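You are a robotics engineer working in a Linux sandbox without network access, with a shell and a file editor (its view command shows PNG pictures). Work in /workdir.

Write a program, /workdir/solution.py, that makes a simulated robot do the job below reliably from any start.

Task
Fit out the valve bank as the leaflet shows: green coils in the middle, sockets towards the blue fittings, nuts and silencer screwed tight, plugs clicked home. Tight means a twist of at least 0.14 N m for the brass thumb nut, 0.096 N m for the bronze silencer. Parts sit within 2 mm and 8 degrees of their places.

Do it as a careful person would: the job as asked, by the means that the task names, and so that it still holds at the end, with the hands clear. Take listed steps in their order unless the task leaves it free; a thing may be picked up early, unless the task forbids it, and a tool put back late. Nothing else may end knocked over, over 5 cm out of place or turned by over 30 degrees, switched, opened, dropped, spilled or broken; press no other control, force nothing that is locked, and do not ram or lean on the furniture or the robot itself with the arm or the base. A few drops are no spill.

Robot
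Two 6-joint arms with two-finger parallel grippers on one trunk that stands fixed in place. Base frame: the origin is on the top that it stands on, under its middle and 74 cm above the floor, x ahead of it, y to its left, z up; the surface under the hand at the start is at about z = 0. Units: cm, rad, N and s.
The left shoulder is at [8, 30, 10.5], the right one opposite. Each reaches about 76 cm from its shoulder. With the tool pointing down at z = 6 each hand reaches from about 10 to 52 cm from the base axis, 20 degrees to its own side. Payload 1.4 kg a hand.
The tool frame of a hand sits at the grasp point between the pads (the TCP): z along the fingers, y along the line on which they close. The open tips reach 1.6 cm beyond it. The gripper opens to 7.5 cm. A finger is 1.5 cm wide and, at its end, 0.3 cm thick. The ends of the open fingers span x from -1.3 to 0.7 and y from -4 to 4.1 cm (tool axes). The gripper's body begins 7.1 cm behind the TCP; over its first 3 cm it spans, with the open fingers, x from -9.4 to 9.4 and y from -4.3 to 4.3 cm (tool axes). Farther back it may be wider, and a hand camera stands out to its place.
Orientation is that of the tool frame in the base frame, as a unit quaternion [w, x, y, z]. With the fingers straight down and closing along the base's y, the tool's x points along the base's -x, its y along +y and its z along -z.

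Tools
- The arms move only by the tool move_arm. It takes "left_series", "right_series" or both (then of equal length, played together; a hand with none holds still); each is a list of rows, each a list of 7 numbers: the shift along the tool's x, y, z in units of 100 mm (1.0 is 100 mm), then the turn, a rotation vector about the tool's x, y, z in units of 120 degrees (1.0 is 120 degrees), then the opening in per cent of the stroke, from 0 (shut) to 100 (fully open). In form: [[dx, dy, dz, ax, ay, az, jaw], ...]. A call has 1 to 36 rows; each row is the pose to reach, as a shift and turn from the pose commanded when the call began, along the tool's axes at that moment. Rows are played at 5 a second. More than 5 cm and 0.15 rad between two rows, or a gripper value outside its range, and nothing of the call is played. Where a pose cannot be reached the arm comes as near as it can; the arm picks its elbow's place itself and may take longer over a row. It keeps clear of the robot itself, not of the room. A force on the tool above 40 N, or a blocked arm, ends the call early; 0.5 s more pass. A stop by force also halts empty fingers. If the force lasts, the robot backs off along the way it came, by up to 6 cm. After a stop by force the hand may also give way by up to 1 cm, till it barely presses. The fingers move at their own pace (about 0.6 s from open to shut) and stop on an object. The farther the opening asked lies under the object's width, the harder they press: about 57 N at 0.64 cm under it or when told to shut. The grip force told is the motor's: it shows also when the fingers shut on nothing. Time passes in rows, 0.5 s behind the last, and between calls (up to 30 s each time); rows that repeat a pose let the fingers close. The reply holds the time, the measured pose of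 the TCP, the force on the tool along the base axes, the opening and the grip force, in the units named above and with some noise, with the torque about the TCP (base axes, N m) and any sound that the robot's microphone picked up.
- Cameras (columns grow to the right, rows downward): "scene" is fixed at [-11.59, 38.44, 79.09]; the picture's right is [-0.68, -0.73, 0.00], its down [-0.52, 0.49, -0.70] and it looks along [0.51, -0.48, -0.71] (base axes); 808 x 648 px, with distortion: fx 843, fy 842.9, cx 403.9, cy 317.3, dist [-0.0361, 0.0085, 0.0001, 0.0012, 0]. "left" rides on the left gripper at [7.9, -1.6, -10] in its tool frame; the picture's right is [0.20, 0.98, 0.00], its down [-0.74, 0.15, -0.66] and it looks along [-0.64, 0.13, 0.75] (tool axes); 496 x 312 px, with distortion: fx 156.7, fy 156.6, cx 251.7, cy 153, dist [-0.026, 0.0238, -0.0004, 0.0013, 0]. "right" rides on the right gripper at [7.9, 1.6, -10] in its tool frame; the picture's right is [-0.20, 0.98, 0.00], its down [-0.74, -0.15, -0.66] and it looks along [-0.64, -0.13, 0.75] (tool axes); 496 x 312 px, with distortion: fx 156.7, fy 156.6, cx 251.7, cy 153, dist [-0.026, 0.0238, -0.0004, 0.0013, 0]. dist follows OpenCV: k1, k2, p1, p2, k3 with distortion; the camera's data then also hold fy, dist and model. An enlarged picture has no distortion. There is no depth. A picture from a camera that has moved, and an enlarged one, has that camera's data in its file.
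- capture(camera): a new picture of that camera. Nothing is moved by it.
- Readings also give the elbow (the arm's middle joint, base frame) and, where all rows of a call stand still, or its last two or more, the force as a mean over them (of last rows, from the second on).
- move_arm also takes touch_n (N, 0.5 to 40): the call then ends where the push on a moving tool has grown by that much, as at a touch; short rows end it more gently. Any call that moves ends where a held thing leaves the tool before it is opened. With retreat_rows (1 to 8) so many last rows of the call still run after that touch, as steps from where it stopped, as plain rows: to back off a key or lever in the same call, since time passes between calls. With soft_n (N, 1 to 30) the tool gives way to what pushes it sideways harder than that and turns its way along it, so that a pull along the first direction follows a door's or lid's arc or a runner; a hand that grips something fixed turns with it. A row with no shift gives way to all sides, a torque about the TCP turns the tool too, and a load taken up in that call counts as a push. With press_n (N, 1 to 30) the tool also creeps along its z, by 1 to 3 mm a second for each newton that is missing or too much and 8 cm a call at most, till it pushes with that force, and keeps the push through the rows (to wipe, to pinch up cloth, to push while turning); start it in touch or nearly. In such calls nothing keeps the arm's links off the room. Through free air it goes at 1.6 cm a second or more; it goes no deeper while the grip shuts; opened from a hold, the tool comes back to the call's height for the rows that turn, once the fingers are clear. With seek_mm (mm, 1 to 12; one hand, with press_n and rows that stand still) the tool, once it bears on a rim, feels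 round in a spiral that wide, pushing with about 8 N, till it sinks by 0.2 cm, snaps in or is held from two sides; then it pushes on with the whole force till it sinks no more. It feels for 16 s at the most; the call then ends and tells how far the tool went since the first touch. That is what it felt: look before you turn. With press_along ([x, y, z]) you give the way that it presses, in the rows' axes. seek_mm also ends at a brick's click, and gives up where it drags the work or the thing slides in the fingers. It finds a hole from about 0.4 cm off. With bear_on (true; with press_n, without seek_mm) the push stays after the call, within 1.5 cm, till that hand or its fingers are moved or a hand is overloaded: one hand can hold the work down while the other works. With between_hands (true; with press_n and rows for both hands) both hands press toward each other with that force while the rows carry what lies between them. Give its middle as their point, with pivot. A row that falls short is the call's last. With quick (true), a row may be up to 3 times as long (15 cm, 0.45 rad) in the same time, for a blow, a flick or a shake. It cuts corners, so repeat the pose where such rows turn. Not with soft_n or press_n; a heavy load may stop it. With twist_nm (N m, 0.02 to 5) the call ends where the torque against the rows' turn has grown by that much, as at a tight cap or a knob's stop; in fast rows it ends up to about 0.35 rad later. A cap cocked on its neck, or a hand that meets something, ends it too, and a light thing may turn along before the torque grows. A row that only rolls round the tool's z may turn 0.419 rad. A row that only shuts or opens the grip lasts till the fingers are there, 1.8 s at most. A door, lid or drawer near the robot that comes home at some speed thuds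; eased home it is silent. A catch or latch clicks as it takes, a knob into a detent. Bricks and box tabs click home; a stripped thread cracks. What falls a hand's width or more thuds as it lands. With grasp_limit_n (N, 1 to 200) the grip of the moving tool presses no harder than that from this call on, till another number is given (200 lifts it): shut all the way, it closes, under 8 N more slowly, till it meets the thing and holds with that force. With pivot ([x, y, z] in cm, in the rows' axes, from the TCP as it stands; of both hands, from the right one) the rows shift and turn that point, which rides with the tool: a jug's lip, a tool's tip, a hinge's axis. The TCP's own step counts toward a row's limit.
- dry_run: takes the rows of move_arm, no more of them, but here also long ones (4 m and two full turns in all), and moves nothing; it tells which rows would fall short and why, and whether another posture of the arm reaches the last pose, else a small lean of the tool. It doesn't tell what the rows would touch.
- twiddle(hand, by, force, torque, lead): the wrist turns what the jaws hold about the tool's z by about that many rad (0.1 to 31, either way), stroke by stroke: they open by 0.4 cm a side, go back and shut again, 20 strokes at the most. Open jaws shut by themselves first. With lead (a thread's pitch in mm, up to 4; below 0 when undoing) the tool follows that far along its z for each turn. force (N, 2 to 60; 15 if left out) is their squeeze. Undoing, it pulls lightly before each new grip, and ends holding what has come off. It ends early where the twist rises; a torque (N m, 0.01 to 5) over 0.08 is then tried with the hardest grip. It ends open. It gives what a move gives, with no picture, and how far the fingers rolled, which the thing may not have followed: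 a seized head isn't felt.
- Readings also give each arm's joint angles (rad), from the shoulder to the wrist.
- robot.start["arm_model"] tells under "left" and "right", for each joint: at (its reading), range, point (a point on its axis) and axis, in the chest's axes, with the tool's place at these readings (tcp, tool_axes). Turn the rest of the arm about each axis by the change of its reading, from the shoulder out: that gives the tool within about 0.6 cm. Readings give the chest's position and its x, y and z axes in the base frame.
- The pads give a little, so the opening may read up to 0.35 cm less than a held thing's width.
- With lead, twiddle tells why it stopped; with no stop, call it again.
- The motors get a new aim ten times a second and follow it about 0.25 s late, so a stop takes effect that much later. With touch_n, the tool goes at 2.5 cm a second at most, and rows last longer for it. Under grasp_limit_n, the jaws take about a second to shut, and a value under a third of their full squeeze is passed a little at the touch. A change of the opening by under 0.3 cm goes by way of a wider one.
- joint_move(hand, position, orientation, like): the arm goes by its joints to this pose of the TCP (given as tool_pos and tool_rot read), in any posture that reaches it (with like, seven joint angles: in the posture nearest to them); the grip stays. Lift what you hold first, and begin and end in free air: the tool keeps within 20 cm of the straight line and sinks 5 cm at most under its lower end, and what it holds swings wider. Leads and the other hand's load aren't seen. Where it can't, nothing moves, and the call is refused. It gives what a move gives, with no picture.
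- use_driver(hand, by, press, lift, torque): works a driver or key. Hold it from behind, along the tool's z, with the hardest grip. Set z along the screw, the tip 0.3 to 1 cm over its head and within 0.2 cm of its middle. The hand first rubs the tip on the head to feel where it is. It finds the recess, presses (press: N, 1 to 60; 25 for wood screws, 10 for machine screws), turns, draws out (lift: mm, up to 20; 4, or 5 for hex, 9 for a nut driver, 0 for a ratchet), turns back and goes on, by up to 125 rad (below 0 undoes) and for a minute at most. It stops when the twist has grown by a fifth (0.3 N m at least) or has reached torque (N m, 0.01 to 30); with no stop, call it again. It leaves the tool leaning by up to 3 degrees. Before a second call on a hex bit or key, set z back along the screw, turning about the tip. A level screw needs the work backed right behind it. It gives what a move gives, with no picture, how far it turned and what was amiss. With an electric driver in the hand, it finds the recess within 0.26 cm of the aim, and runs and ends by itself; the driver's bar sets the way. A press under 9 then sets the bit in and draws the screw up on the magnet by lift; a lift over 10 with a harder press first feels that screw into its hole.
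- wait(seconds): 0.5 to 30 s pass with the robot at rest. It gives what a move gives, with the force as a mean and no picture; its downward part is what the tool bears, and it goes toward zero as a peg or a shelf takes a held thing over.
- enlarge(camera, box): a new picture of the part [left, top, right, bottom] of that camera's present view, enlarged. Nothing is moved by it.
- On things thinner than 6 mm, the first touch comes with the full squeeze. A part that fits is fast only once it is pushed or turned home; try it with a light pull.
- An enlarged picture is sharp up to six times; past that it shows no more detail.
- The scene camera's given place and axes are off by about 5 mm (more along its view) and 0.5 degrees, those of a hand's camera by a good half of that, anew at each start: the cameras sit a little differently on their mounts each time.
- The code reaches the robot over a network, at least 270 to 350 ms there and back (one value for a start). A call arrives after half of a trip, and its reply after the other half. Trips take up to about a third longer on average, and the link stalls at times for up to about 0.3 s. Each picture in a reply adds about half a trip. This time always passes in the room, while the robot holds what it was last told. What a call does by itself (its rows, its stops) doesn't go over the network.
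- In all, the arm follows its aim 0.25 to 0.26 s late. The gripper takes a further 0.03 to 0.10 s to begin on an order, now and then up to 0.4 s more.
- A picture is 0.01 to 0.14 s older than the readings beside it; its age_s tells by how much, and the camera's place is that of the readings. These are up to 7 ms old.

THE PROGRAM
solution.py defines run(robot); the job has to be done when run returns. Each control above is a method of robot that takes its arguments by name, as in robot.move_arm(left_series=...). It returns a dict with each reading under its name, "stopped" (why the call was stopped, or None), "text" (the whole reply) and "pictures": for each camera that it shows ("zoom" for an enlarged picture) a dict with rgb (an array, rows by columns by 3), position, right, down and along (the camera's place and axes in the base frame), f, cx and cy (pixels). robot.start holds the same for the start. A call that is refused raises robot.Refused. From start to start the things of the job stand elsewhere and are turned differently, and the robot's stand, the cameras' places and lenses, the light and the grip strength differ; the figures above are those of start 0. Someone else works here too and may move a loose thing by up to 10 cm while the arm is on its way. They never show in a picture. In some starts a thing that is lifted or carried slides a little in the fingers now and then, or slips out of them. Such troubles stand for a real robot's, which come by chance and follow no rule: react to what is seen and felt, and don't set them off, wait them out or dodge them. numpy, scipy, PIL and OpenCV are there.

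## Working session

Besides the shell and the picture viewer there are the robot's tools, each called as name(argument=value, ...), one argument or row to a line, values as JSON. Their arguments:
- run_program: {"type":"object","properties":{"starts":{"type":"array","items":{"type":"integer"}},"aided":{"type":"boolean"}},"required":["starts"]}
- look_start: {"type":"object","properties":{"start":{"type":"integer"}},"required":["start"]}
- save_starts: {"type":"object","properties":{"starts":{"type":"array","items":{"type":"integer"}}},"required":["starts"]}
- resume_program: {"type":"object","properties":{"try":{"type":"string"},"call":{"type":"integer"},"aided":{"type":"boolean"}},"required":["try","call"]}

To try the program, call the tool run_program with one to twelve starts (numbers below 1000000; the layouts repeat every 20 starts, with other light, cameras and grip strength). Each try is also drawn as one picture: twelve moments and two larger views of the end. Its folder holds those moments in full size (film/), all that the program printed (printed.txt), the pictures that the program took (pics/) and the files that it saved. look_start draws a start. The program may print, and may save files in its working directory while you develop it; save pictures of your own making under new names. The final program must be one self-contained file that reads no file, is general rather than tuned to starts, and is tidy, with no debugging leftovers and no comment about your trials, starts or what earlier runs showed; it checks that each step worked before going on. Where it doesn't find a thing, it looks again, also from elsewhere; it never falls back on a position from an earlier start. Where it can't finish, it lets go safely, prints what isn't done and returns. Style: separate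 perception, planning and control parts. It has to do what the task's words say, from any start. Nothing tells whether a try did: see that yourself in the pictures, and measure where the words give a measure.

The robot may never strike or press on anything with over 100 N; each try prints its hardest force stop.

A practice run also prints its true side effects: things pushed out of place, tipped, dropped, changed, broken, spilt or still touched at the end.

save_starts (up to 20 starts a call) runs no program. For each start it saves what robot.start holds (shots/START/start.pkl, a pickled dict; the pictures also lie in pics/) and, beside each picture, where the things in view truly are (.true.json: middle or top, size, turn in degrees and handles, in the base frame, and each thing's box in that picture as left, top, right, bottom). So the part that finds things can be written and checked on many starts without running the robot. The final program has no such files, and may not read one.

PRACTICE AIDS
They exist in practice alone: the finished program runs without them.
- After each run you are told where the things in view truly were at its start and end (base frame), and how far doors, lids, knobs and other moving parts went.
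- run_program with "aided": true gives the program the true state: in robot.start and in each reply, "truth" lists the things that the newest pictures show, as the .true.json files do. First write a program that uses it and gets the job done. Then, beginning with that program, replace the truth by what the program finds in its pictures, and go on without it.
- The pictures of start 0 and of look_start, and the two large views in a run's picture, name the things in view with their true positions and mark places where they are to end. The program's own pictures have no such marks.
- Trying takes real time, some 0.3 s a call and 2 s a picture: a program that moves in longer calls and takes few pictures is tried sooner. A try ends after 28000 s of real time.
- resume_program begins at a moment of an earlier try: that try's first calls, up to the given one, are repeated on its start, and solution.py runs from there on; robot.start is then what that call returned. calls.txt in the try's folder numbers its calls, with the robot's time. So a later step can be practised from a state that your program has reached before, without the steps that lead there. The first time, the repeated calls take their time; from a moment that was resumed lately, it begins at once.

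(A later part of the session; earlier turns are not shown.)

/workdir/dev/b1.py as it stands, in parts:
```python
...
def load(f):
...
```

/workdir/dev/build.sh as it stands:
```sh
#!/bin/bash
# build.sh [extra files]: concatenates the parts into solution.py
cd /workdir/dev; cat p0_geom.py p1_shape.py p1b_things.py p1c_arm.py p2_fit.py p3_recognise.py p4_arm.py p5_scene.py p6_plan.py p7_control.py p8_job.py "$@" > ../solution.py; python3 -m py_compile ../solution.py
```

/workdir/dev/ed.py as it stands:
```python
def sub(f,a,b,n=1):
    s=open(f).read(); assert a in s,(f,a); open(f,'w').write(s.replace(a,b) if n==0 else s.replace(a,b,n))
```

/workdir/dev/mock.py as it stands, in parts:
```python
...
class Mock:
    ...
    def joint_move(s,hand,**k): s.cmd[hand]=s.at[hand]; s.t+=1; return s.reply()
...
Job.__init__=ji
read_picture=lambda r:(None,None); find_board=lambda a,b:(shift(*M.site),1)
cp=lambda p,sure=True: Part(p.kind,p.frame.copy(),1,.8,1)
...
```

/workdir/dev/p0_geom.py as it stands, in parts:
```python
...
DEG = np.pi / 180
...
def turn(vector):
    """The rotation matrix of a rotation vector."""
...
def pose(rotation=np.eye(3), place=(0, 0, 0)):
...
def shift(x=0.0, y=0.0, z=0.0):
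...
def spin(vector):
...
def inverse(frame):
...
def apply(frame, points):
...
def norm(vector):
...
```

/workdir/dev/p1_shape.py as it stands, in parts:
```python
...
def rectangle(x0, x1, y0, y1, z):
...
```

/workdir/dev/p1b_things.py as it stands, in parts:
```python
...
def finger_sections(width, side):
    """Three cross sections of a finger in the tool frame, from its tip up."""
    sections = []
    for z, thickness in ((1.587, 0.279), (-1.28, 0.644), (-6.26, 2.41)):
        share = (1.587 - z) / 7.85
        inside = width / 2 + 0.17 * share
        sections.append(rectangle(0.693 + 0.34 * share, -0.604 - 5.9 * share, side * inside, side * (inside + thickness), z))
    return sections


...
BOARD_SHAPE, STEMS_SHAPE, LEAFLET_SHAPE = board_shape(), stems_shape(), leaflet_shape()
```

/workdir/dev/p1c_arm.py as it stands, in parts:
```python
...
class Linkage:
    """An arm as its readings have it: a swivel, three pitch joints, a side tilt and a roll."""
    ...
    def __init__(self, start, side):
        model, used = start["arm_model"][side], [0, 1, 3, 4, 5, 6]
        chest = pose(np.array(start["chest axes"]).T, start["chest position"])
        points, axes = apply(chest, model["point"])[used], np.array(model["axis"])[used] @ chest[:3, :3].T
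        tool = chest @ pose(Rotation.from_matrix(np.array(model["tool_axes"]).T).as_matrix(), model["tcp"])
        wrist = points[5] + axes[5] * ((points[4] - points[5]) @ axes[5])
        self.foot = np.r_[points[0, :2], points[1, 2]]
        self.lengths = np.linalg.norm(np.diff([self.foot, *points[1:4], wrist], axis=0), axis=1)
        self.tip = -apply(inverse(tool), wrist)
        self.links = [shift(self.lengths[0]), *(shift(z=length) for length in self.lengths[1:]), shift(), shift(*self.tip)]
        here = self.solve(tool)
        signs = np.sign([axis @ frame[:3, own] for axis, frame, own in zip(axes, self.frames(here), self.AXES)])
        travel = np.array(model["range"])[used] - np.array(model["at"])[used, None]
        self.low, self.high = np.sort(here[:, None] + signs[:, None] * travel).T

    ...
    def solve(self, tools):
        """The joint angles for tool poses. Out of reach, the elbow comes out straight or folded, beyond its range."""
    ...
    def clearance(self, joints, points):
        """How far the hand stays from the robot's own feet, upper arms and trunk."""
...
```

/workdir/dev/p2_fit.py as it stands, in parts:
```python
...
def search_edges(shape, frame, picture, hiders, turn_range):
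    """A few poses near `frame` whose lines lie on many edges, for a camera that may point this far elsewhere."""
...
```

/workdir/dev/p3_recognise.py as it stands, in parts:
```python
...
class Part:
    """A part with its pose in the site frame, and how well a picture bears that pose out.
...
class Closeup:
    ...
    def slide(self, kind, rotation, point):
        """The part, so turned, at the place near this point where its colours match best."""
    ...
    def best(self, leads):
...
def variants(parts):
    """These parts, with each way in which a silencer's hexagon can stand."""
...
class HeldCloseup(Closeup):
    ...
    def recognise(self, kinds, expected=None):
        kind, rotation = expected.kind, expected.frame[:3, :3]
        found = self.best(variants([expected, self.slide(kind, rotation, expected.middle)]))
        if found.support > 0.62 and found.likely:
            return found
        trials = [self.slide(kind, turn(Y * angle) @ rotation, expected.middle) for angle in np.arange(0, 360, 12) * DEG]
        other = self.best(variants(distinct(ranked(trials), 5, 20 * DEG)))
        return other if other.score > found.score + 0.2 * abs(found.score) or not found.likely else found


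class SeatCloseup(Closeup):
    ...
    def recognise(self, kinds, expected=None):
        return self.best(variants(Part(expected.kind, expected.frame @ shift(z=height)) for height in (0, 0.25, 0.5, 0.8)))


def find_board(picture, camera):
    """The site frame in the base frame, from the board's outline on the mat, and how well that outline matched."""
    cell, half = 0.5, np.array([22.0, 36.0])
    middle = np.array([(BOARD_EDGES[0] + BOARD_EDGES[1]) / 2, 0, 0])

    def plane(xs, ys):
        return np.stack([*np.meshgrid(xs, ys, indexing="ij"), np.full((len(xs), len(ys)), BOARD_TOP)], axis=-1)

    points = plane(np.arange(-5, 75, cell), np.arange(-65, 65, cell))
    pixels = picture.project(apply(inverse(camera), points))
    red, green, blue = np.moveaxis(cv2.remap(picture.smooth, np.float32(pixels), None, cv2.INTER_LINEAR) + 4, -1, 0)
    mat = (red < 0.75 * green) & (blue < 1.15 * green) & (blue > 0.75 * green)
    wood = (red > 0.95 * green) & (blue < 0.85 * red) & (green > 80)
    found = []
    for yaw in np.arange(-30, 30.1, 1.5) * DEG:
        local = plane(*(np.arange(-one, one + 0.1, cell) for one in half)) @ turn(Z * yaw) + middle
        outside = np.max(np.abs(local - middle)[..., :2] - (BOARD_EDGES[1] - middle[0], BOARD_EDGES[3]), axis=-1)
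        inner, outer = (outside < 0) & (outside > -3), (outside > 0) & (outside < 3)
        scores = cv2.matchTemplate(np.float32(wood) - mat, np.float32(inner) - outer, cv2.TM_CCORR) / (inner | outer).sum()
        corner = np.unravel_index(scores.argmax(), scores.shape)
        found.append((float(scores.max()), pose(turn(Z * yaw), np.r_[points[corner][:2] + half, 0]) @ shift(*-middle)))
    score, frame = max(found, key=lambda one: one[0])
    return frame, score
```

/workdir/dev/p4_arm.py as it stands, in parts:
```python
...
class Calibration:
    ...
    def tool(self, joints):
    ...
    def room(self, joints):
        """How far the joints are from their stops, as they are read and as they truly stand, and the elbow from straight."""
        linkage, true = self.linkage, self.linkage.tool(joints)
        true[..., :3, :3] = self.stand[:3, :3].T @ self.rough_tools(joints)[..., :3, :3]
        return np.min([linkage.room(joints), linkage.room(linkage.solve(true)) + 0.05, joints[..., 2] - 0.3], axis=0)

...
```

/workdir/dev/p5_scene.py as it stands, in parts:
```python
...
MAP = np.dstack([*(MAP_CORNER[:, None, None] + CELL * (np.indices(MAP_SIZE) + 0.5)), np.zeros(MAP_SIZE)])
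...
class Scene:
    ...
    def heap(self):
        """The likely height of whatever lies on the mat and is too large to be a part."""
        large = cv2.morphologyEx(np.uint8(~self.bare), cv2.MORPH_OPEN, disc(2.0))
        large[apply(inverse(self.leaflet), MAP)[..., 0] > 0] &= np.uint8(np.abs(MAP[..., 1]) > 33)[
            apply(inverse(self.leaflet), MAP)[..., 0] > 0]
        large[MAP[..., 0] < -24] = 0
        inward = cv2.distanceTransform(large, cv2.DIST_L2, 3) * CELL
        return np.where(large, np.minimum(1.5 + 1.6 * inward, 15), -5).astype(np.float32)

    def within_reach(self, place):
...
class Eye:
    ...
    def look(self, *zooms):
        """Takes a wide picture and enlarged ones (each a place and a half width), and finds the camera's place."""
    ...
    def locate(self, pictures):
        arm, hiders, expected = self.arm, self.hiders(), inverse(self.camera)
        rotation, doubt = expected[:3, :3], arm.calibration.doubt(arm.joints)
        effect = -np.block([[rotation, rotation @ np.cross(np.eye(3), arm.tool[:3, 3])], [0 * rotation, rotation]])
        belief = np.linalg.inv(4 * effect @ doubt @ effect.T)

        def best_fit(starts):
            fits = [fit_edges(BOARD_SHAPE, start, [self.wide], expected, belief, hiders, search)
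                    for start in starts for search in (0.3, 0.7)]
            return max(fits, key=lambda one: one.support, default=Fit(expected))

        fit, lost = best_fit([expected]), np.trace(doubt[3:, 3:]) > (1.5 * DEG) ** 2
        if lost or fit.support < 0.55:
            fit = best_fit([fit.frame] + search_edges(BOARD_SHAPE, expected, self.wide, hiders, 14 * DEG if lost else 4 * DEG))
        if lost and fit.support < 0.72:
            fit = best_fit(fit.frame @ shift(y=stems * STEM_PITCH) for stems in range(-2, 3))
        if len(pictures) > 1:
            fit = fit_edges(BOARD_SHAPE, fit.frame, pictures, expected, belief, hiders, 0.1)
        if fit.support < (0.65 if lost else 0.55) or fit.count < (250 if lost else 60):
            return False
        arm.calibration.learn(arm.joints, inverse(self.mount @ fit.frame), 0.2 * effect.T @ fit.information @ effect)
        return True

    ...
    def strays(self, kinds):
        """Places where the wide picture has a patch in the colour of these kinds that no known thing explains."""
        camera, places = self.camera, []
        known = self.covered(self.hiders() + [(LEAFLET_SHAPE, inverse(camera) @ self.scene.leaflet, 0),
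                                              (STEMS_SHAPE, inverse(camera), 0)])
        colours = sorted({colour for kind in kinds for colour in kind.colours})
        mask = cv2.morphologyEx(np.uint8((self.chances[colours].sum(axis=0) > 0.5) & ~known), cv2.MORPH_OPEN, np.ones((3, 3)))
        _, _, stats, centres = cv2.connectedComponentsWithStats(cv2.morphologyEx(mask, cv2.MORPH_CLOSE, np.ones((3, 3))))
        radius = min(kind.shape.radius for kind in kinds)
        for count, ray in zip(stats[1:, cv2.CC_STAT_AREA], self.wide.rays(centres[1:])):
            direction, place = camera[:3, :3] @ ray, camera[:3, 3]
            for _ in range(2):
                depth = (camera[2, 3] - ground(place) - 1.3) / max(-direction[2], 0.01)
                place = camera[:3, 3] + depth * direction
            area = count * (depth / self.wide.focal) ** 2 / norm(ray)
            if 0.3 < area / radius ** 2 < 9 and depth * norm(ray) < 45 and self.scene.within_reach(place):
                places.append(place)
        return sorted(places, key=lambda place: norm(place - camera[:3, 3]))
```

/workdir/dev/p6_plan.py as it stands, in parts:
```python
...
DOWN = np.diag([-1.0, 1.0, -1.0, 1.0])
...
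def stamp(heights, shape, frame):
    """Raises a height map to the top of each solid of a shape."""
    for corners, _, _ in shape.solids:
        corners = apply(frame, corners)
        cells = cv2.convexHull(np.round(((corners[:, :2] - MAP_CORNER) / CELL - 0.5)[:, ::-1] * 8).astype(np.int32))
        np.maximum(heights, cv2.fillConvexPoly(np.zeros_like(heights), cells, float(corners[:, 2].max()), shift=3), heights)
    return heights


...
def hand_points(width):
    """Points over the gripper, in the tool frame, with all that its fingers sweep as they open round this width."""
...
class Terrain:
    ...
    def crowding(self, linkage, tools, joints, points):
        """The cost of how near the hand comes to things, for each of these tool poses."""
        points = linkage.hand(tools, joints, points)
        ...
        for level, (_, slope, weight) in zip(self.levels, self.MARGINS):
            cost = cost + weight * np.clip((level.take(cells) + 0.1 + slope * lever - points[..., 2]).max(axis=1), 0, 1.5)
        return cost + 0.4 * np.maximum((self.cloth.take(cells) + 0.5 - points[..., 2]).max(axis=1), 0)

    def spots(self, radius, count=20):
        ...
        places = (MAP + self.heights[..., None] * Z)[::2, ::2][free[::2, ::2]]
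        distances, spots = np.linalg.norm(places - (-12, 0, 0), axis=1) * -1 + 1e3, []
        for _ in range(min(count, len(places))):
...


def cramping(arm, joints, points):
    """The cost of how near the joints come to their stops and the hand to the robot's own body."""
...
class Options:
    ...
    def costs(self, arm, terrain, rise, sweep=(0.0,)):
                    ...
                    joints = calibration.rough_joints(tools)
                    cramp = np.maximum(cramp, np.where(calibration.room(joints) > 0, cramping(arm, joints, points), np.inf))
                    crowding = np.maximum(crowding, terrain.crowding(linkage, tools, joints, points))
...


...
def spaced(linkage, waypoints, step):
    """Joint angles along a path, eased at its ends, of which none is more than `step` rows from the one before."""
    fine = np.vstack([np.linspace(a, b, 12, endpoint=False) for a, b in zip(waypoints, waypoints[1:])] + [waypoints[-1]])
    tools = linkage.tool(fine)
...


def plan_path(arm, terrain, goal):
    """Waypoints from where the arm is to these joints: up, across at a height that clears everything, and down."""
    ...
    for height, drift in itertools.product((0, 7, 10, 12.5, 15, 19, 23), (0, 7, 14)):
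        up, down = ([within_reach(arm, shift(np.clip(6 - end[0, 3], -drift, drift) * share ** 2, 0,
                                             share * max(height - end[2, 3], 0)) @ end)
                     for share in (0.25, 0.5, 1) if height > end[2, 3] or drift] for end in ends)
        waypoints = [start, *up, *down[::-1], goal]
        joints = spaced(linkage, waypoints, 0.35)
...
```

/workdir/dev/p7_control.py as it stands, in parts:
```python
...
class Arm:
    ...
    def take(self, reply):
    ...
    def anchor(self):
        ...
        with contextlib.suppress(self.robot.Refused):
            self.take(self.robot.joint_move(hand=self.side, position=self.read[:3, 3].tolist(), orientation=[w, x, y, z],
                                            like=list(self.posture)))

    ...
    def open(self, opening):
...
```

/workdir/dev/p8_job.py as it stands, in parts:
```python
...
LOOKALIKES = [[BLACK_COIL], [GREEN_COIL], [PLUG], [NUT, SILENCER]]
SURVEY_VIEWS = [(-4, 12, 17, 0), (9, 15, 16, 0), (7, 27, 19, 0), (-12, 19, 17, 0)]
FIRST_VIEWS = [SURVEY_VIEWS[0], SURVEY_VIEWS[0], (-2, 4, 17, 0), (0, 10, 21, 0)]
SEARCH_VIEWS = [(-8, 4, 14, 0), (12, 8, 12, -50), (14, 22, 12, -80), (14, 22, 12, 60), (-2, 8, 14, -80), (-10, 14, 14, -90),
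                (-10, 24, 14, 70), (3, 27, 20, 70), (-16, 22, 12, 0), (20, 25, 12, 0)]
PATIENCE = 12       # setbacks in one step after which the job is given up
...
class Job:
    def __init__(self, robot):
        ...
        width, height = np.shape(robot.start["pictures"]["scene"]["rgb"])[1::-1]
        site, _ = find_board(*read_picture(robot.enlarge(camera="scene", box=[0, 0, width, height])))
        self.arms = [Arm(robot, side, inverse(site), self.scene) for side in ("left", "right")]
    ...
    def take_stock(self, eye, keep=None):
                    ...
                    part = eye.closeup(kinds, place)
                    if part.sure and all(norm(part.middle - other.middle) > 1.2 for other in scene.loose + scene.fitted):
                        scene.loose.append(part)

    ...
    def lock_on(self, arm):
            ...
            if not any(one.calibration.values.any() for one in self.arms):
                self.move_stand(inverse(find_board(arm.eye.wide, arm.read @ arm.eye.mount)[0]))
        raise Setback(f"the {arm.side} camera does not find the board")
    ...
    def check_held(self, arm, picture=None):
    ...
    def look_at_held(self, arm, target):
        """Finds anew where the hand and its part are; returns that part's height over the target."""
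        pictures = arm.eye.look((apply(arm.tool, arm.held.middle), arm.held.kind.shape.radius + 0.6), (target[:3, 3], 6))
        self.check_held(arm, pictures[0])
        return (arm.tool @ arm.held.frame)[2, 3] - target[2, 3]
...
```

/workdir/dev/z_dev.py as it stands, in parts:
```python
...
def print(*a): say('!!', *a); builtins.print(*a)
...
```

```bash
cd /workdir/dev; cat > e.py <<'E'
from ed import sub
sub('p1b_things.py','''        sections.append(rectangle(0.693 + 0.34 * share, -0.604 - 5.9 * share, side * inside, side * (inside + thickness), z))''',
'''        front, back = 0.693 + 0.34 * share, -0.604 - 5.9 * share
        sections.append(rectangle(front, back, side * inside, side * (inside + thickness), z))''')
sub('p1c_arm.py','''        self.links = [shift(self.lengths[0]), *(shift(z=length) for length in self.lengths[1:]), shift(), shift(*self.tip)]''',
'''        self.links = [shift(self.lengths[0]), *(shift(z=one) for one in self.lengths[1:]), shift(), shift(*self.tip)]''')
sub('p3_recognise.py','''        trials = [self.slide(kind, turn(Y * angle) @ rotation, expected.middle) for angle in np.arange(0, 360, 12) * DEG]''',
'''        trials = [self.slide(kind, turn(Y * angle * DEG) @ rotation, expected.middle) for angle in range(0, 360, 12)]''')
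sub('p3_recognise.py','''        return self.best(variants(Part(expected.kind, expected.frame @ shift(z=height)) for height in (0, 0.25, 0.5, 0.8)))''',
'''        raised = [Part(expected.kind, expected.frame @ shift(z=height)) for height in (0, 0.25, 0.5, 0.8)]
        return self.best(variants(raised))''')
sub('p3_recognise.py','''        scores = cv2.matchTemplate(np.float32(wood) - mat, np.float32(inner) - outer, cv2.TM_CCORR) / (inner | outer).sum()
''','''        scores = cv2.matchTemplate(np.float32(wood) - mat, np.float32(inner) - outer, cv2.TM_CCORR)
''')
sub('p3_recognise.py','''        found.append((float(scores.max()), pose(turn(Z * yaw), np.r_[points[corner][:2] + half, 0]) @ shift(*-middle)))
    score, frame = max(found, key=lambda one: one[0])
    return frame, score''','''        site = pose(turn(Z * yaw), np.r_[points[corner][:2] + half, 0]) @ shift(*-middle)
        found.append((scores.max() / (inner | outer).sum(), site))
    return max(found, key=lambda one: one[0])[1]''')
sub('p3_recognise.py',"from the board's outline on the mat, and how well that outline matched.","from the board's outline on the mat.")
sub('p8_job.py','site, _ = find_board','site = find_board')
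sub('p8_job.py','arm.read @ arm.eye.mount)[0]))','arm.read @ arm.eye.mount)))')
sub('mock.py','find_board=lambda a,b:(shift(*M.site),1)','find_board=lambda a,b:shift(*M.site)')
sub('p4_arm.py','''"""How far the joints are from their stops, as they are read and as they truly stand, and the elbow from straight."""''',
'''"""How far the joints are from their stops, both as read and as they stand, and the elbow from straight."""''')
sub('p5_scene.py','''            fit = best_fit([fit.frame] + search_edges(BOARD_SHAPE, expected, self.wide, hiders, 14 * DEG if lost else 4 * DEG))''',
'''            leads = search_edges(BOARD_SHAPE, expected, self.wide, hiders, (14 if lost else 4) * DEG)
            fit = best_fit([fit.frame] + leads)''')
sub('p5_scene.py','''        mask = cv2.morphologyEx(np.uint8((self.chances[colours].sum(axis=0) > 0.5) & ~known), cv2.MORPH_OPEN, np.ones((3, 3)))
        _, _, stats, centres = cv2.connectedComponentsWithStats(cv2.morphologyEx(mask, cv2.MORPH_CLOSE, np.ones((3, 3))))
''','''        mask = np.uint8((self.chances[colours].sum(axis=0) > 0.5) & ~known)
        for operation in (cv2.MORPH_OPEN, cv2.MORPH_CLOSE):
            mask = cv2.morphologyEx(mask, operation, np.ones((3, 3)))
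        _, _, stats, centres = cv2.connectedComponentsWithStats(mask)
''')
sub('p5_scene.py','''        large[apply(inverse(self.leaflet), MAP)[..., 0] > 0] &= np.uint8(np.abs(MAP[..., 1]) > 33)[
            apply(inverse(self.leaflet), MAP)[..., 0] > 0]
        large[MAP[..., 0] < -24] = 0
''','''        behind_leaflet = (apply(inverse(self.leaflet), MAP)[..., 0] > 0) & (np.abs(MAP[..., 1]) <= 33)
        large[behind_leaflet | (MAP[..., 0] < -24)] = 0
''')
sub('p6_plan.py','''        np.maximum(heights, cv2.fillConvexPoly(np.zeros_like(heights), cells, float(corners[:, 2].max()), shift=3), heights)''',
'''        top = cv2.fillConvexPoly(np.zeros_like(heights), cells, float(corners[:, 2].max()), shift=3)
        np.maximum(heights, top, out=heights)''')
sub('p6_plan.py','''            cost = cost + weight * np.clip((level.take(cells) + 0.1 + slope * lever - points[..., 2]).max(axis=1), 0, 1.5)''',
'''            sunk = (level.take(cells) + 0.1 + slope * lever - points[..., 2]).max(axis=1)
            cost = cost + weight * np.clip(sunk, 0, 1.5)''')
sub('p6_plan.py','''                    cramp = np.maximum(cramp, np.where(calibration.room(joints) > 0, cramping(arm, joints, points), np.inf))''',
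'''                    cramp = np.maximum(cramp, cramping(arm, joints, points))
                    cramp[calibration.room(joints) <= 0] = np.inf''')
sub('p6_plan.py','''        distances, spots = np.linalg.norm(places - (-12, 0, 0), axis=1) * -1 + 1e3, []''','''        distances, spots = 1e3 - np.linalg.norm(places - (-12, 0, 0), axis=1), []''')
sub('p6_plan.py','''    fine = np.vstack([np.linspace(a, b, 12, endpoint=False) for a, b in zip(waypoints, waypoints[1:])] + [waypoints[-1]])''',
'''    fine = np.vstack([np.linspace(a, b, 12, endpoint=False) for a, b in itertools.pairwise(waypoints)] + waypoints[-1:])''')
sub('p6_plan.py','''        up, down = ([within_reach(arm, shift(np.clip(6 - end[0, 3], -drift, drift) * share ** 2, 0,
                                             share * max(height - end[2, 3], 0)) @ end)
                     for share in (0.25, 0.5, 1) if height > end[2, 3] or drift] for end in ends)
''','''        up, down = (way_up(arm, end, height, drift) for end in ends)
''')
sub('p6_plan.py','''def plan_path(''','''def way_up(arm, tool, height, drift):
    """Waypoints from a tool pose up to this height, drifting by up to `drift` towards the middle of the board."""
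    forward, rise = np.clip(6 - tool[0, 3], -drift, drift), max(height - tool[2, 3], 0)
    return [within_reach(arm, shift(forward * share ** 2, 0, rise * share) @ tool)
            for share in (0.25, 0.5, 1) if rise or drift]


def plan_path(''')
sub('p7_control.py','''            self.take(self.robot.joint_move(hand=self.side, position=self.read[:3, 3].tolist(), orientation=[w, x, y, z],
                                            like=list(self.posture)))''','''            self.take(self.robot.joint_move(hand=self.side, position=self.read[:3, 3].tolist(),
                                            orientation=[w, x, y, z], like=list(self.posture)))''')
sub('p8_job.py','''SURVEY_VIEWS = [''','''# Places to look down from, in the site frame: x, y to the hand's own side, height, and the hand's turn in degrees.
SURVEY_VIEWS = [''')
sub('p8_job.py','''(-2, 8, 14, -80), (-10, 14, 14, -90),
                (-10, 24, 14, 70)''','''(-2, 8, 14, -80),
                (-10, 14, 14, -90), (-10, 24, 14, 70)''')
sub('p8_job.py','''                    if part.sure and all(norm(part.middle - other.middle) > 1.2 for other in scene.loose + scene.fitted):
''','''                    known = any(norm(part.middle - other.middle) < 1.2 for other in scene.loose + scene.fitted)
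                    if part.sure and not known:
''')
sub('p8_job.py','''        pictures = arm.eye.look((apply(arm.tool, arm.held.middle), arm.held.kind.shape.radius + 0.6), (target[:3, 3], 6))
        self.check_held(arm, pictures[0])''','''        middle, radius = apply(arm.tool, arm.held.middle), arm.held.kind.shape.radius
        picture, _ = arm.eye.look((middle, radius + 0.6), (target[:3, 3], 6))
        self.check_held(arm, picture)''')
E
python3 e.py; ./build.sh; awk 'length>120{print FILENAME":"FNR": "length}' p[0-9]*.py; ./build.sh z_dev.py; (timeout 500 python3 mock.py 1 1 2 4 > /tmp/a.txt 2>&1 & timeout 500 python3 mock.py 2 6 7 11 > /tmp/b.txt 2>&1; wait); cat /tmp/a.txt /tmp/b.txt | cut -c1-250
```

```text
p6_plan.py:257: 122
nut 4: the nut is not where it was
nut 4: the nut is not in the hand as it should be
plug 4: the plug is not where it was
The valve bank is fitted out.
== 1 t 1396 cpu 106 done 13 downs 4 aside 0 cost>2: ['3.74', '3.75', '3.89'] {(0, 'out of range 3'): 0.2, (5, 'out of range 3'): 0.2, (6, 'out of range 3'): 0.2, (7, 'out of range 3'): 0.2, (9, 'out of range 3'): 0.2, (12, 'out of range 3'): 0.2, (13
coil 4: the black coil is not where it was
The valve bank is fitted out.
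== 2 t 1188 cpu 85 done 13 downs 5 aside 0 cost>2: ['4.90', '5.12', '5.20'] {(0, 'out of range 3'): 0.2, (6, 'out of range 3'): 0.2, (13, 'out of range 3'): 0.2}
nut 3: the nut is not in the hand as it should be
plug 4: the right arm did not get there: left the tool
plug 4: the plug is not in the hand as it should be
The valve bank is fitted out.
== 4 t 1166 cpu 90 done 13 downs 4 aside 0 cost>2: ['3.19', '3.49', '3.50'] {(0, 'out of range 3'): 0.2, (7, 'out of range 3'): 0.2, (10, 'out of range 3'): 0.2, (11, 'out of range 3'): 0.2, (13, 'out of range 3'): 0.2}
coil 1: the left arm did not get there: left the tool
coil 4: the black coil is not where it was
coil 4: the black coil is not in the hand as it should be
nut 4: the nut is not where it was
plug 1: the plug has moved in the fingers
plug 4: the right arm did not get there: left the tool
plug 4: the plug is not in the hand as it should be
The valve bank is fitted out.
== 6 t 1318 cpu 119 done 13 downs 6 aside 0 cost>2: ['3.35', '32.3', '32.6'] {(0, 'out of range 3'): 0.2, (3, 'out of range 3'): 0.2, (3, 'guard'): -0.23, (3, 'hit black coil'): 0.35, (7, 'out of range 3'): 0.2, (9, 'out of range 3'): 0.2, (11, 'out 
nut 1: the thread of the nut has not caught
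nut 2: the left arm did not get there: left the tool
nut 2: the nut is not in the hand as it should be
nut 4: the nut is not in the hand as it should be
plug 2: the right arm did not get there: left the tool
plug 2: the plug is not where it was
plug 2: the plug is not where it was
plug 2: the plug is not in the hand as it should be
plug 4: the plug has moved in the fingers
The valve bank is fitted out.
== 7 t 1531 cpu 130 done 13 downs 8 aside 0 cost>2: ['3.42', '3.44', '3.60'] {(0, 'out of range 3'): 0.2, (5, 'out of range 3'): 0.2, (6, 'out of range 3'): 0.2, (7, 'out of range 3'): 0.2, (7, 'guard'): 1.15, (8, 'out of range 3'): 0.2, (9, 'out of 
coil 2: the green coil is not where it was
coil 2: the green coil is not in the hand as it should be
coil 3: the left arm did not get there: left the tool
nut 2: the nut is not in the hand as it should be
nut 4: the nut is not where it was
nut 4: the nut is not in the hand as it should be
plug 1: the plug is not where it was
plug 3: the plug is not in the hand as it should be
silencer: the silencer is not in the hand as it should be
The valve bank is fitted out.
== 11 t 1400 cpu 109 done 13 downs 4 aside 0 cost>2: ['3.21', '3.51', '3.57'] {(0, 'out of range 3'): 0.2, (7, 'out of range 3'): 0.2, (9, 'out of range 3'): 0.2, (13, 'out of range 3'): 0.2}
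```

```bash
cd /workdir/dev; cat > s4.py <<'E'
from lib import *
for n in (1,5,9):
  st=pickle.load(open(f'/workdir/shots/{n}/start.pkl','rb'))
  for side in ('left','right'):
    L=Linkage(st,side)
    for x,z,p in ((27,22,0),(27,22,20),(30,22,25),(30,22,30)):
        outward = spin(Z * np.sign(L.foot[1]) * 25 * DEG)
        q=L.solve(shift(*L.foot[:2]) @ outward @ shift(x, 0, z) @ spin(-Y*p*DEG)@ DOWN); print(n,side,x,z,p,q,'%.2f'%L.room(q),L.clearance(q[None],hand_points(6.4)))
E
python3 s4.py | head -12; grep -n "park" old_p8.py | head; grep -n -A8 "def park" ../runs/026_start20/*.py 2>/dev/null | head -20; ls ../runs/026_start20 | head -20
```

```text
1 left 27 22 0 [ 0.44  0.24  0.93  1.97 -0.    0.  ] -0.20 [6.62]
1 left 27 22 20 [ 0.44 -0.1   1.29  1.6   0.    0.  ] 0.18 [9.92]
1 left 30 22 25 [ 0.44 -0.07  1.28  1.49  0.    0.  ] 0.29 [11.54]
1 left 30 22 30 [ 0.44 -0.15  1.38  1.39  0.    0.  ] 0.39 [11.93]
1 right 27 22 0 [-0.44  0.24  0.93  1.97 -0.    0.  ] -0.20 [6.63]
1 right 27 22 20 [-0.44 -0.1   1.29  1.6   0.    0.  ] 0.18 [9.92]
1 right 30 22 25 [-0.44 -0.07  1.28  1.49  0.    0.  ] 0.29 [11.54]
1 right 30 22 30 [-0.44 -0.15  1.38  1.39  0.    0.  ] 0.39 [11.93]
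5 left 27 22 0 [ 0.44  0.24  0.93  1.97 -0.    0.  ] -0.20 [6.62]
5 left 27 22 20 [ 0.44 -0.1   1.29  1.6   0.    0.  ] 0.18 [9.92]
5 left 30 22 25 [ 0.44 -0.07  1.28  1.49  0.    0.  ] 0.29 [11.54]
5 left 30 22 30 [ 0.44 -0.15  1.38  1.39  0.    0.  ] 0.39 [11.93]
48:                self.park(other)
51:    def park(self, arm):
52:        if not arm.parked:
56:            arm.parked = True
100:        for arm in sorted(self.arms, key=lambda arm: arm.parked):
1678:    def park(self, arm):
1679-        if not arm.parked:
1680-            outward = spin(Z * np.sign(arm.linkage.foot[1]) * 25 * DEG)
1681-            rest = arm.calibration.base @ shift(*arm.linkage.foot[:2]) @ outward @ shift(27, 0, 22) @ DOWN
1682-            arm.follow(plan_path(arm, Terrain(self.scene), within_reach(arm, rest))[1:])
1683-            arm.parked = True
1684-
1685-    # ---- Finding the parts
1686-
calls.txt
film
film.png
log.pkl
log.txt
pics
printed.txt
solution.py
states.pkl
```

```bash
cd /workdir/dev; sed 's/array//g; s/  */ /g' /tmp/mock/log7.txt | grep -B6 -A6 "NOTE guard [01]" | cut -c1-260 | head -40;  echo; sed 's/array//g; s/  */ /g' /tmp/mock/log6.txt | grep -B8 -A3 "NOTE hit" | cut -c1-260 | head -40
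```

```text
355 842 NOTE out of range 3 0.11019808422036825 [([ 0.07, 0.18, 1.07, 1.89, 0. , -0.21]), ([-0.44, 0.24, 0.93, 1.97, 0. , -0. ])] [([ 2.06, 28.42, 20.26]), ([ 0.07, -43.91, 22. ])]
355 842 NOTE out of range 3 0.08120650231511184 [([-0.05, 0.16, 1.12, 1.86, 0. , -0.28]), ([-0.44, 0.24, 0.93, 1.97, 0. , -0. ])] [([ 1.77, 24.86, 19.65]), ([ 0.07, -43.91, 22. ])]
355 842 NOTE out of range 3 0.05202302620201493 [([-0.18, 0.15, 1.17, 1.83, 0. , -0.35]), ([-0.44, 0.24, 0.93, 1.97, 0. , -0. ])] [([ 1.01, 21.37, 19.01]), ([ 0.07, -43.91, 22. ])]
355 842 NOTE out of range 3 0.022664365701742017 [([-0.3 , 0.13, 1.22, 1.8 , 0. , -0.42]), ([-0.44, 0.24, 0.93, 1.97, 0. , -0. ])] [([-0.23, 18.02, 18.36]), ([ 0.07, -43.91, 22. ])]
356 844 route [-16.7 26.1 1.08] cost 19.63 left cpu 0.9
356 844 NOTE guard -0.23500598197339884 [([-1.08, 0.14, 2.15, 1.58, -0.32, 0.34]), ([-0.44, 0.24, 0.93, 1.97, 0. , -0. ])] [([-15.58, 24.97, 5.83]), ([ 0.07, -43.91, 22. ])]
356 844 NOTE guard 0.4827509021864488 [([-1.13, 0.15, 2.18, 1.55, -0.29, 0.3 ]), ([-0.44, 0.24, 0.93, 1.97, 0. , -0. ])] [([-16.67, 24.99, 5.13]), ([ 0.07, -43.91, 22. ])]
356 844 NOTE guard 0.2619064321521728 [([-1.12, 0.16, 2.17, 1.58, -0.26, 0.32]), ([-0.44, 0.24, 0.93, 1.97, 0. , -0. ])] [([-16.9 , 24.99, 5.43]), ([ 0.07, -43.91, 22. ])]
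356 844 NOTE guard 0.6211070720393183 [([-1.14, 0.14, 2.19, 1.54, -0.3 , 0.28]), ([-0.44, 0.24, 0.93, 1.97, 0. , -0. ])] [([-16.51, 24.98, 4.92]), ([ 0.07, -43.91, 22. ])]
356 844 NOTE guard 0.39275540606297754 [([-1.12, 0.16, 2.18, 1.56, -0.27, 0.31]), ([-0.44, 0.24, 0.93, 1.97, 0. , -0. ])] [([-16.77, 24.99, 5.27]), ([ 0.07, -43.91, 22. ])]
356 844 NOTE guard 0.5324028314527739 [([-1.13, 0.15, 2.19, 1.55, -0.29, 0.29]), ([-0.44, 0.24, 0.93, 1.97, 0. , -0. ])] [([-16.61, 24.99, 5.06]), ([ 0.07, -43.91, 22. ])]
356 844 NOTE guard 0.4827509021864488 [([-1.13, 0.15, 2.18, 1.55, -0.29, 0.3 ]), ([-0.44, 0.24, 0.93, 1.97, 0. , -0. ])] [([-16.67, 24.99, 5.13]), ([ 0.07, -43.91, 22. ])]
357 850 route [-16.7 26.1 1.08] cost 19.33 left cpu 0.0
357 850 NOTE guard 0.5845639305224805 [([-1.13, 0.16, 2.19, 1.54, -0.29, 0.3 ]), ([-0.44, 0.24, 0.93, 1.97, 0. , -0. ])] [([-16.67, 24.99, 4.82]), ([ 0.07, -43.91, 22. ])]
357 850 NOTE guard 0.6750811727770064 [([-1.13, 0.18, 2.2 , 1.51, -0.29, 0.3 ]), ([-0.44, 0.24, 0.93, 1.97, 0. , -0. ])] [([-16.66, 24.98, 4.2 ]), ([ 0.07, -43.91, 22. ])]
357 850 NOTE guard 0.6885690936527887 [([-1.13, 0.21, 2.21, 1.46, -0.29, 0.3 ]), ([-0.44, 0.24, 0.93, 1.97, 0. , -0. ])] [([-16.67, 24.99, 3.26]), ([ 0.07, -43.91, 22. ])]
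357 850 NOTE guard 0.6912977019989243 [([-1.13, 0.23, 2.22, 1.43, -0.29, 0.3 ]), ([-0.44, 0.24, 0.93, 1.97, 0. , -0. ])] [([-16.67, 24.98, 2.64]), ([ 0.07, -43.91, 22. ])]
357 850 NOTE guard 0.9550265697010801 [([-1.13, 0.25, 2.22, 1.42, -0.29, 0.3 ]), ([-0.44, 0.24, 0.93, 1.97, 0. , -0. ])] [([-16.67, 24.99, 2.33]), ([ 0.07, -43.91, 22. ])]
358 853 NOTE guard 1.0049335978499734 [([-1.13, 0.25, 2.22, 1.42, -0.29, 0.3 ]), ([-0.44, 0.24, 0.93, 1.97, 0. , -0. ])] [([-16.67, 24.99, 2.28]), ([ 0.07, -43.91, 22. ])]
358 853 NOTE guard 1.1047533328960855 [([-1.13, 0.25, 2.22, 1.41, -0.29, 0.3 ]), ([-0.44, 0.24, 0.93, 1.97, 0. , -0. ])] [([-16.67, 24.99, 2.18]), ([ 0.07, -43.91, 22. ])]
358 853 NOTE guard 1.1546655230081022 [([-1.13, 0.25, 2.22, 1.41, -0.29, 0.3 ]), ([-0.44, 0.24, 0.93, 1.97, 0. , -0. ])] [([-16.67, 24.99, 2.13]), ([ 0.07, -43.91, 22. ])]
359 855 NOTE guard 1.1546655230081022 [([-1.13, 0.25, 2.22, 1.41, -0.29, 0.3 ]), ([-0.44, 0.24, 0.93, 1.97, 0. , -0. ])] [([-16.67, 24.99, 2.13]), ([ 0.07, -43.91, 22. ])]
360 856 NOTE guard 0.8218763535985935 [([-1.13, 0.24, 2.22, 1.42, -0.29, 0.3 ]), ([-0.44, 0.24, 0.93, 1.97, 0. , -0. ])] [([-16.67, 24.99, 2.46]), ([ 0.07, -43.91, 22. ])]
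360 856 NOTE guard 0.6894524244413461 [([-1.13, 0.22, 2.21, 1.46, -0.29, 0.3 ]), ([-0.44, 0.24, 0.93, 1.97, 0. , -0. ])] [([-16.67, 24.99, 3.13]), ([ 0.07, -43.91, 22. ])]
360 856 NOTE guard 0.6775264730349136 [([-1.13, 0.18, 2.2 , 1.5 , -0.29, 0.3 ]), ([-0.44, 0.24, 0.93, 1.97, 0. , -0. ])] [([-16.67, 24.98, 4.13]), ([ 0.07, -43.91, 22. ])]
360 856 NOTE guard 0.6066316913935664 [([-1.13, 0.16, 2.19, 1.54, -0.29, 0.3 ]), ([-0.44, 0.24, 0.93, 1.97, 0. , -0. ])] [([-16.66, 24.98, 4.8 ]), ([ 0.07, -43.91, 22. ])]
360 856 NOTE guard 0.48275090218644523 [([-1.13, 0.15, 2.18, 1.55, -0.29, 0.3 ]), ([-0.44, 0.24, 0.93, 1.97, 0. , -0. ])] [([-16.67, 24.99, 5.13]), ([ 0.07, -43.91, 22. ])]
361 858 # picked left nut [-16.7 26.1 1.08] lean 45 w 2.105844290312741 est [-16.7 26.1 4.08]
361 858 NOTE guard 0.2892961570130045 [([-1.13, 0.11, 2.16, 1.61, -0.3 , 0.29]), ([-0.44, 0.24, 0.93, 1.97, 0. , -0. ])] [([-16.36, 24.88, 6.42]), ([ 0.07, -43.91, 22. ])]
361 858 NOTE guard -0.09970831530751234 [([-1.12, 0.02, 2.1 , 1.72, -0.33, 0.28]), ([-0.44, 0.24, 0.93, 1.97, 0. , -0. ])] [([-15.87, 24.93, 9.04]), ([ 0.07, -43.91, 22. ])]
361 858 NOTE guard 0.22690339182897545 [([-1.13, -0.03, 2.08, 1.75, -0.4 , 0.2 ]), ([-0.44, 0.24, 0.93, 1.97, 0. , -0. ])] [([-15.07, 24.7 , 10.16]), ([ 0.07, -43.91, 22. ])]
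361 858 NOTE guard 0.3501814419885826 [([-1.15, -0.08, 2.07, 1.75, -0.47, 0.12]), ([-0.44, 0.24, 0.93, 1.97, 0. , -0. ])] [([-14.27, 24.36, 10.87]), ([ 0.07, -43.91, 22. ])]
361 858 NOTE guard 0.4735548556639405 [([-1.17, -0.13, 2.05, 1.75, -0.54, 0.03]), ([-0.44, 0.24, 0.93, 1.97, 0. , -0. ])] [([-13.52, 24. , 11.62]), ([ 0.07, -43.91, 22. ])]
361 858 NOTE guard 0.5799598382709988 [([-1.19, -0.17, 2.04, 1.76, -0.61, -0.05]), ([-0.44, 0.24, 0.93, 1.97, 0. , -0. ])] [([-12.81, 23.63, 12.41]), ([ 0.07, -43.91, 22. ])]
362 865 !! nut 4: the nut is not in the hand as it should be
363 869 # recovered; missing [0, 0, 0, 0, 0]
364 872 height 1.30 est [ -1.9 -11.1 5.98]
365 876 # lined [ -1.9 -11.1 3.99] lean 45 est [ -1.9 -11.1 5.48]
368 881 # set down [ -1.9 -11.1 3.99] tilt 0
368 881 STATE down 368

66 145 NOTE out of range 3 0.19628183484641748 [([ 0.44, 0.24, 0.93, 1.97, -0. , 0. ]), ([-0.44, 0.24, 0.93, 1.97, -0. , 0. ])] [([ 0.08, 33.93, 22. ]), ([ 0.08, -48.89, 22. ])]
67 148 NOTE out of range 3 0.1573181471274132 [([ 0.44, 0.24, 0.93, 1.97, -0. , 0. ]), ([-0.39, 0.22, 0.97, 1.93, 0.01, 0.01])] [([ 0.08, 33.93, 22. ]), ([ 0.78, -47.98, 21.56])]
67 148 NOTE out of range 3 0.07949868822605555 [([ 0.44, 0.24, 0.93, 1.97, -0. , 0. ]), ([-0.3 , 0.19, 1.03, 1.86, 0.02, 0.02])] [([ 0.08, 33.93, 22. ]), ([ 2.06, -46.03, 20.69])]
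68 153 !! coil 4: the black coil is not where it was
70 157 # recovered; missing [1, 0, 0, 0, 0]
70 157 STATE rec 70
75 172 route [-16.7 18.5 1.48] cost 32.63 right cpu 2.1
75 172 NOTE guard -0.23152057461701248 [([ 0.44, 0.24, 0.93, 1.97, -0. , 0. ]), ([ 1.21, 1.01, 0.58, 1.41, -0.47, 1.94])] [([ 0.08, 33.93, 22. ]), ([-15.64, 17.09, 4.34])]
75 172 NOTE hit black coil 0.3481002802809272 [([ 0.44, 0.24, 0.93, 1.97, -0. , 0. ]), ([ 1.21, 1.01, 0.58, 1.41, -0.47, 1.94])] [([ 0.08, 33.93, 22. ]), ([-15.64, 17.09, 4.34])]
76 177 route [-16.7 18.5 1.48] cost 32.33 right cpu 0.0
80 184 # picked right black coil [-16.7 18.5 1.48] lean 30 w 2.9800000000000013 est [-16.7 18.5 4.48]
82 194 height 1.30 est [-11.9 0.1 2.78]
```

```bash
cd /workdir/dev; cat > e.py <<'E'
from ed import sub
sub('p8_job.py','''            outward = spin(Z * np.sign(arm.linkage.foot[1]) * 25 * DEG)
            rest = arm.linkage.solve(shift(*arm.linkage.foot[:2]) @ outward @ shift(27, 0, 22) @ DOWN)
''','''            outward = shift(*arm.linkage.foot[:2]) @ spin(Z * np.sign(arm.linkage.foot[1]) * 25 * DEG)
            rest = arm.linkage.solve(outward @ shift(27, 0, 22) @ spin(-Y * 20 * DEG) @ DOWN)
''')
sub('p6_plan.py','''    fine = np.vstack([np.linspace(a, b, 12, endpoint=False) for a, b in itertools.pairwise(waypoints)] + waypoints[-1:])''',
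'''    legs = [np.linspace(a, b, 12, endpoint=False) for a, b in zip(waypoints, waypoints[1:])]
    fine = np.vstack([*legs, waypoints[-1]])''')
E
python3 e.py; ./build.sh z_dev.py; (timeout 500 python3 mock.py 0 14 15 > /tmp/a.txt 2>&1 & timeout 500 python3 mock.py 1 18 2 > /tmp/b.txt 2>&1; wait); cat /tmp/a.txt /tmp/b.txt | cut -c1-250
```

```text
The valve bank is fitted out.
== 14 t 1255 cpu 78 done 13 downs 4 aside 0 cost>2: [] {}
The valve bank is fitted out.
== 15 t 1205 cpu 90 done 13 downs 5 aside 0 cost>2: ['5.70', '6.00', '6.08'] {(11, 'guard'): 0.22}
coil 1: the black coil is not in the hand as it should be
nut 2: the nut is not where it was
nut 2: the nut is not where it was
silencer: the silencer is not where it was
The valve bank is fitted out.
== 18 t 1441 cpu 115 done 13 downs 7 aside 0 cost>2: ['3.61', '7.14', '7.44'] {}
coil 4: the black coil is not where it was
The valve bank is fitted out.
== 2 t 1189 cpu 86 done 13 downs 5 aside 0 cost>2: ['4.90', '5.12', '5.20'] {}
```

```bash
cd /workdir; ls runs | tail -4; tail -5 solution.py; python3 -m py_compile solution.py && echo ok
```

```text
026_start33
026_start36
026_start37
026_start39
        if step not in job.done and not job.complete(step): break
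    job.withdraw(); print('done', len(job.done))
@dev
def run(robot):
    keep_start(robot); LOG['truth'] = robot.start.get('truth'); true_of(None, NUT, 0); whole(robot)
ok
```

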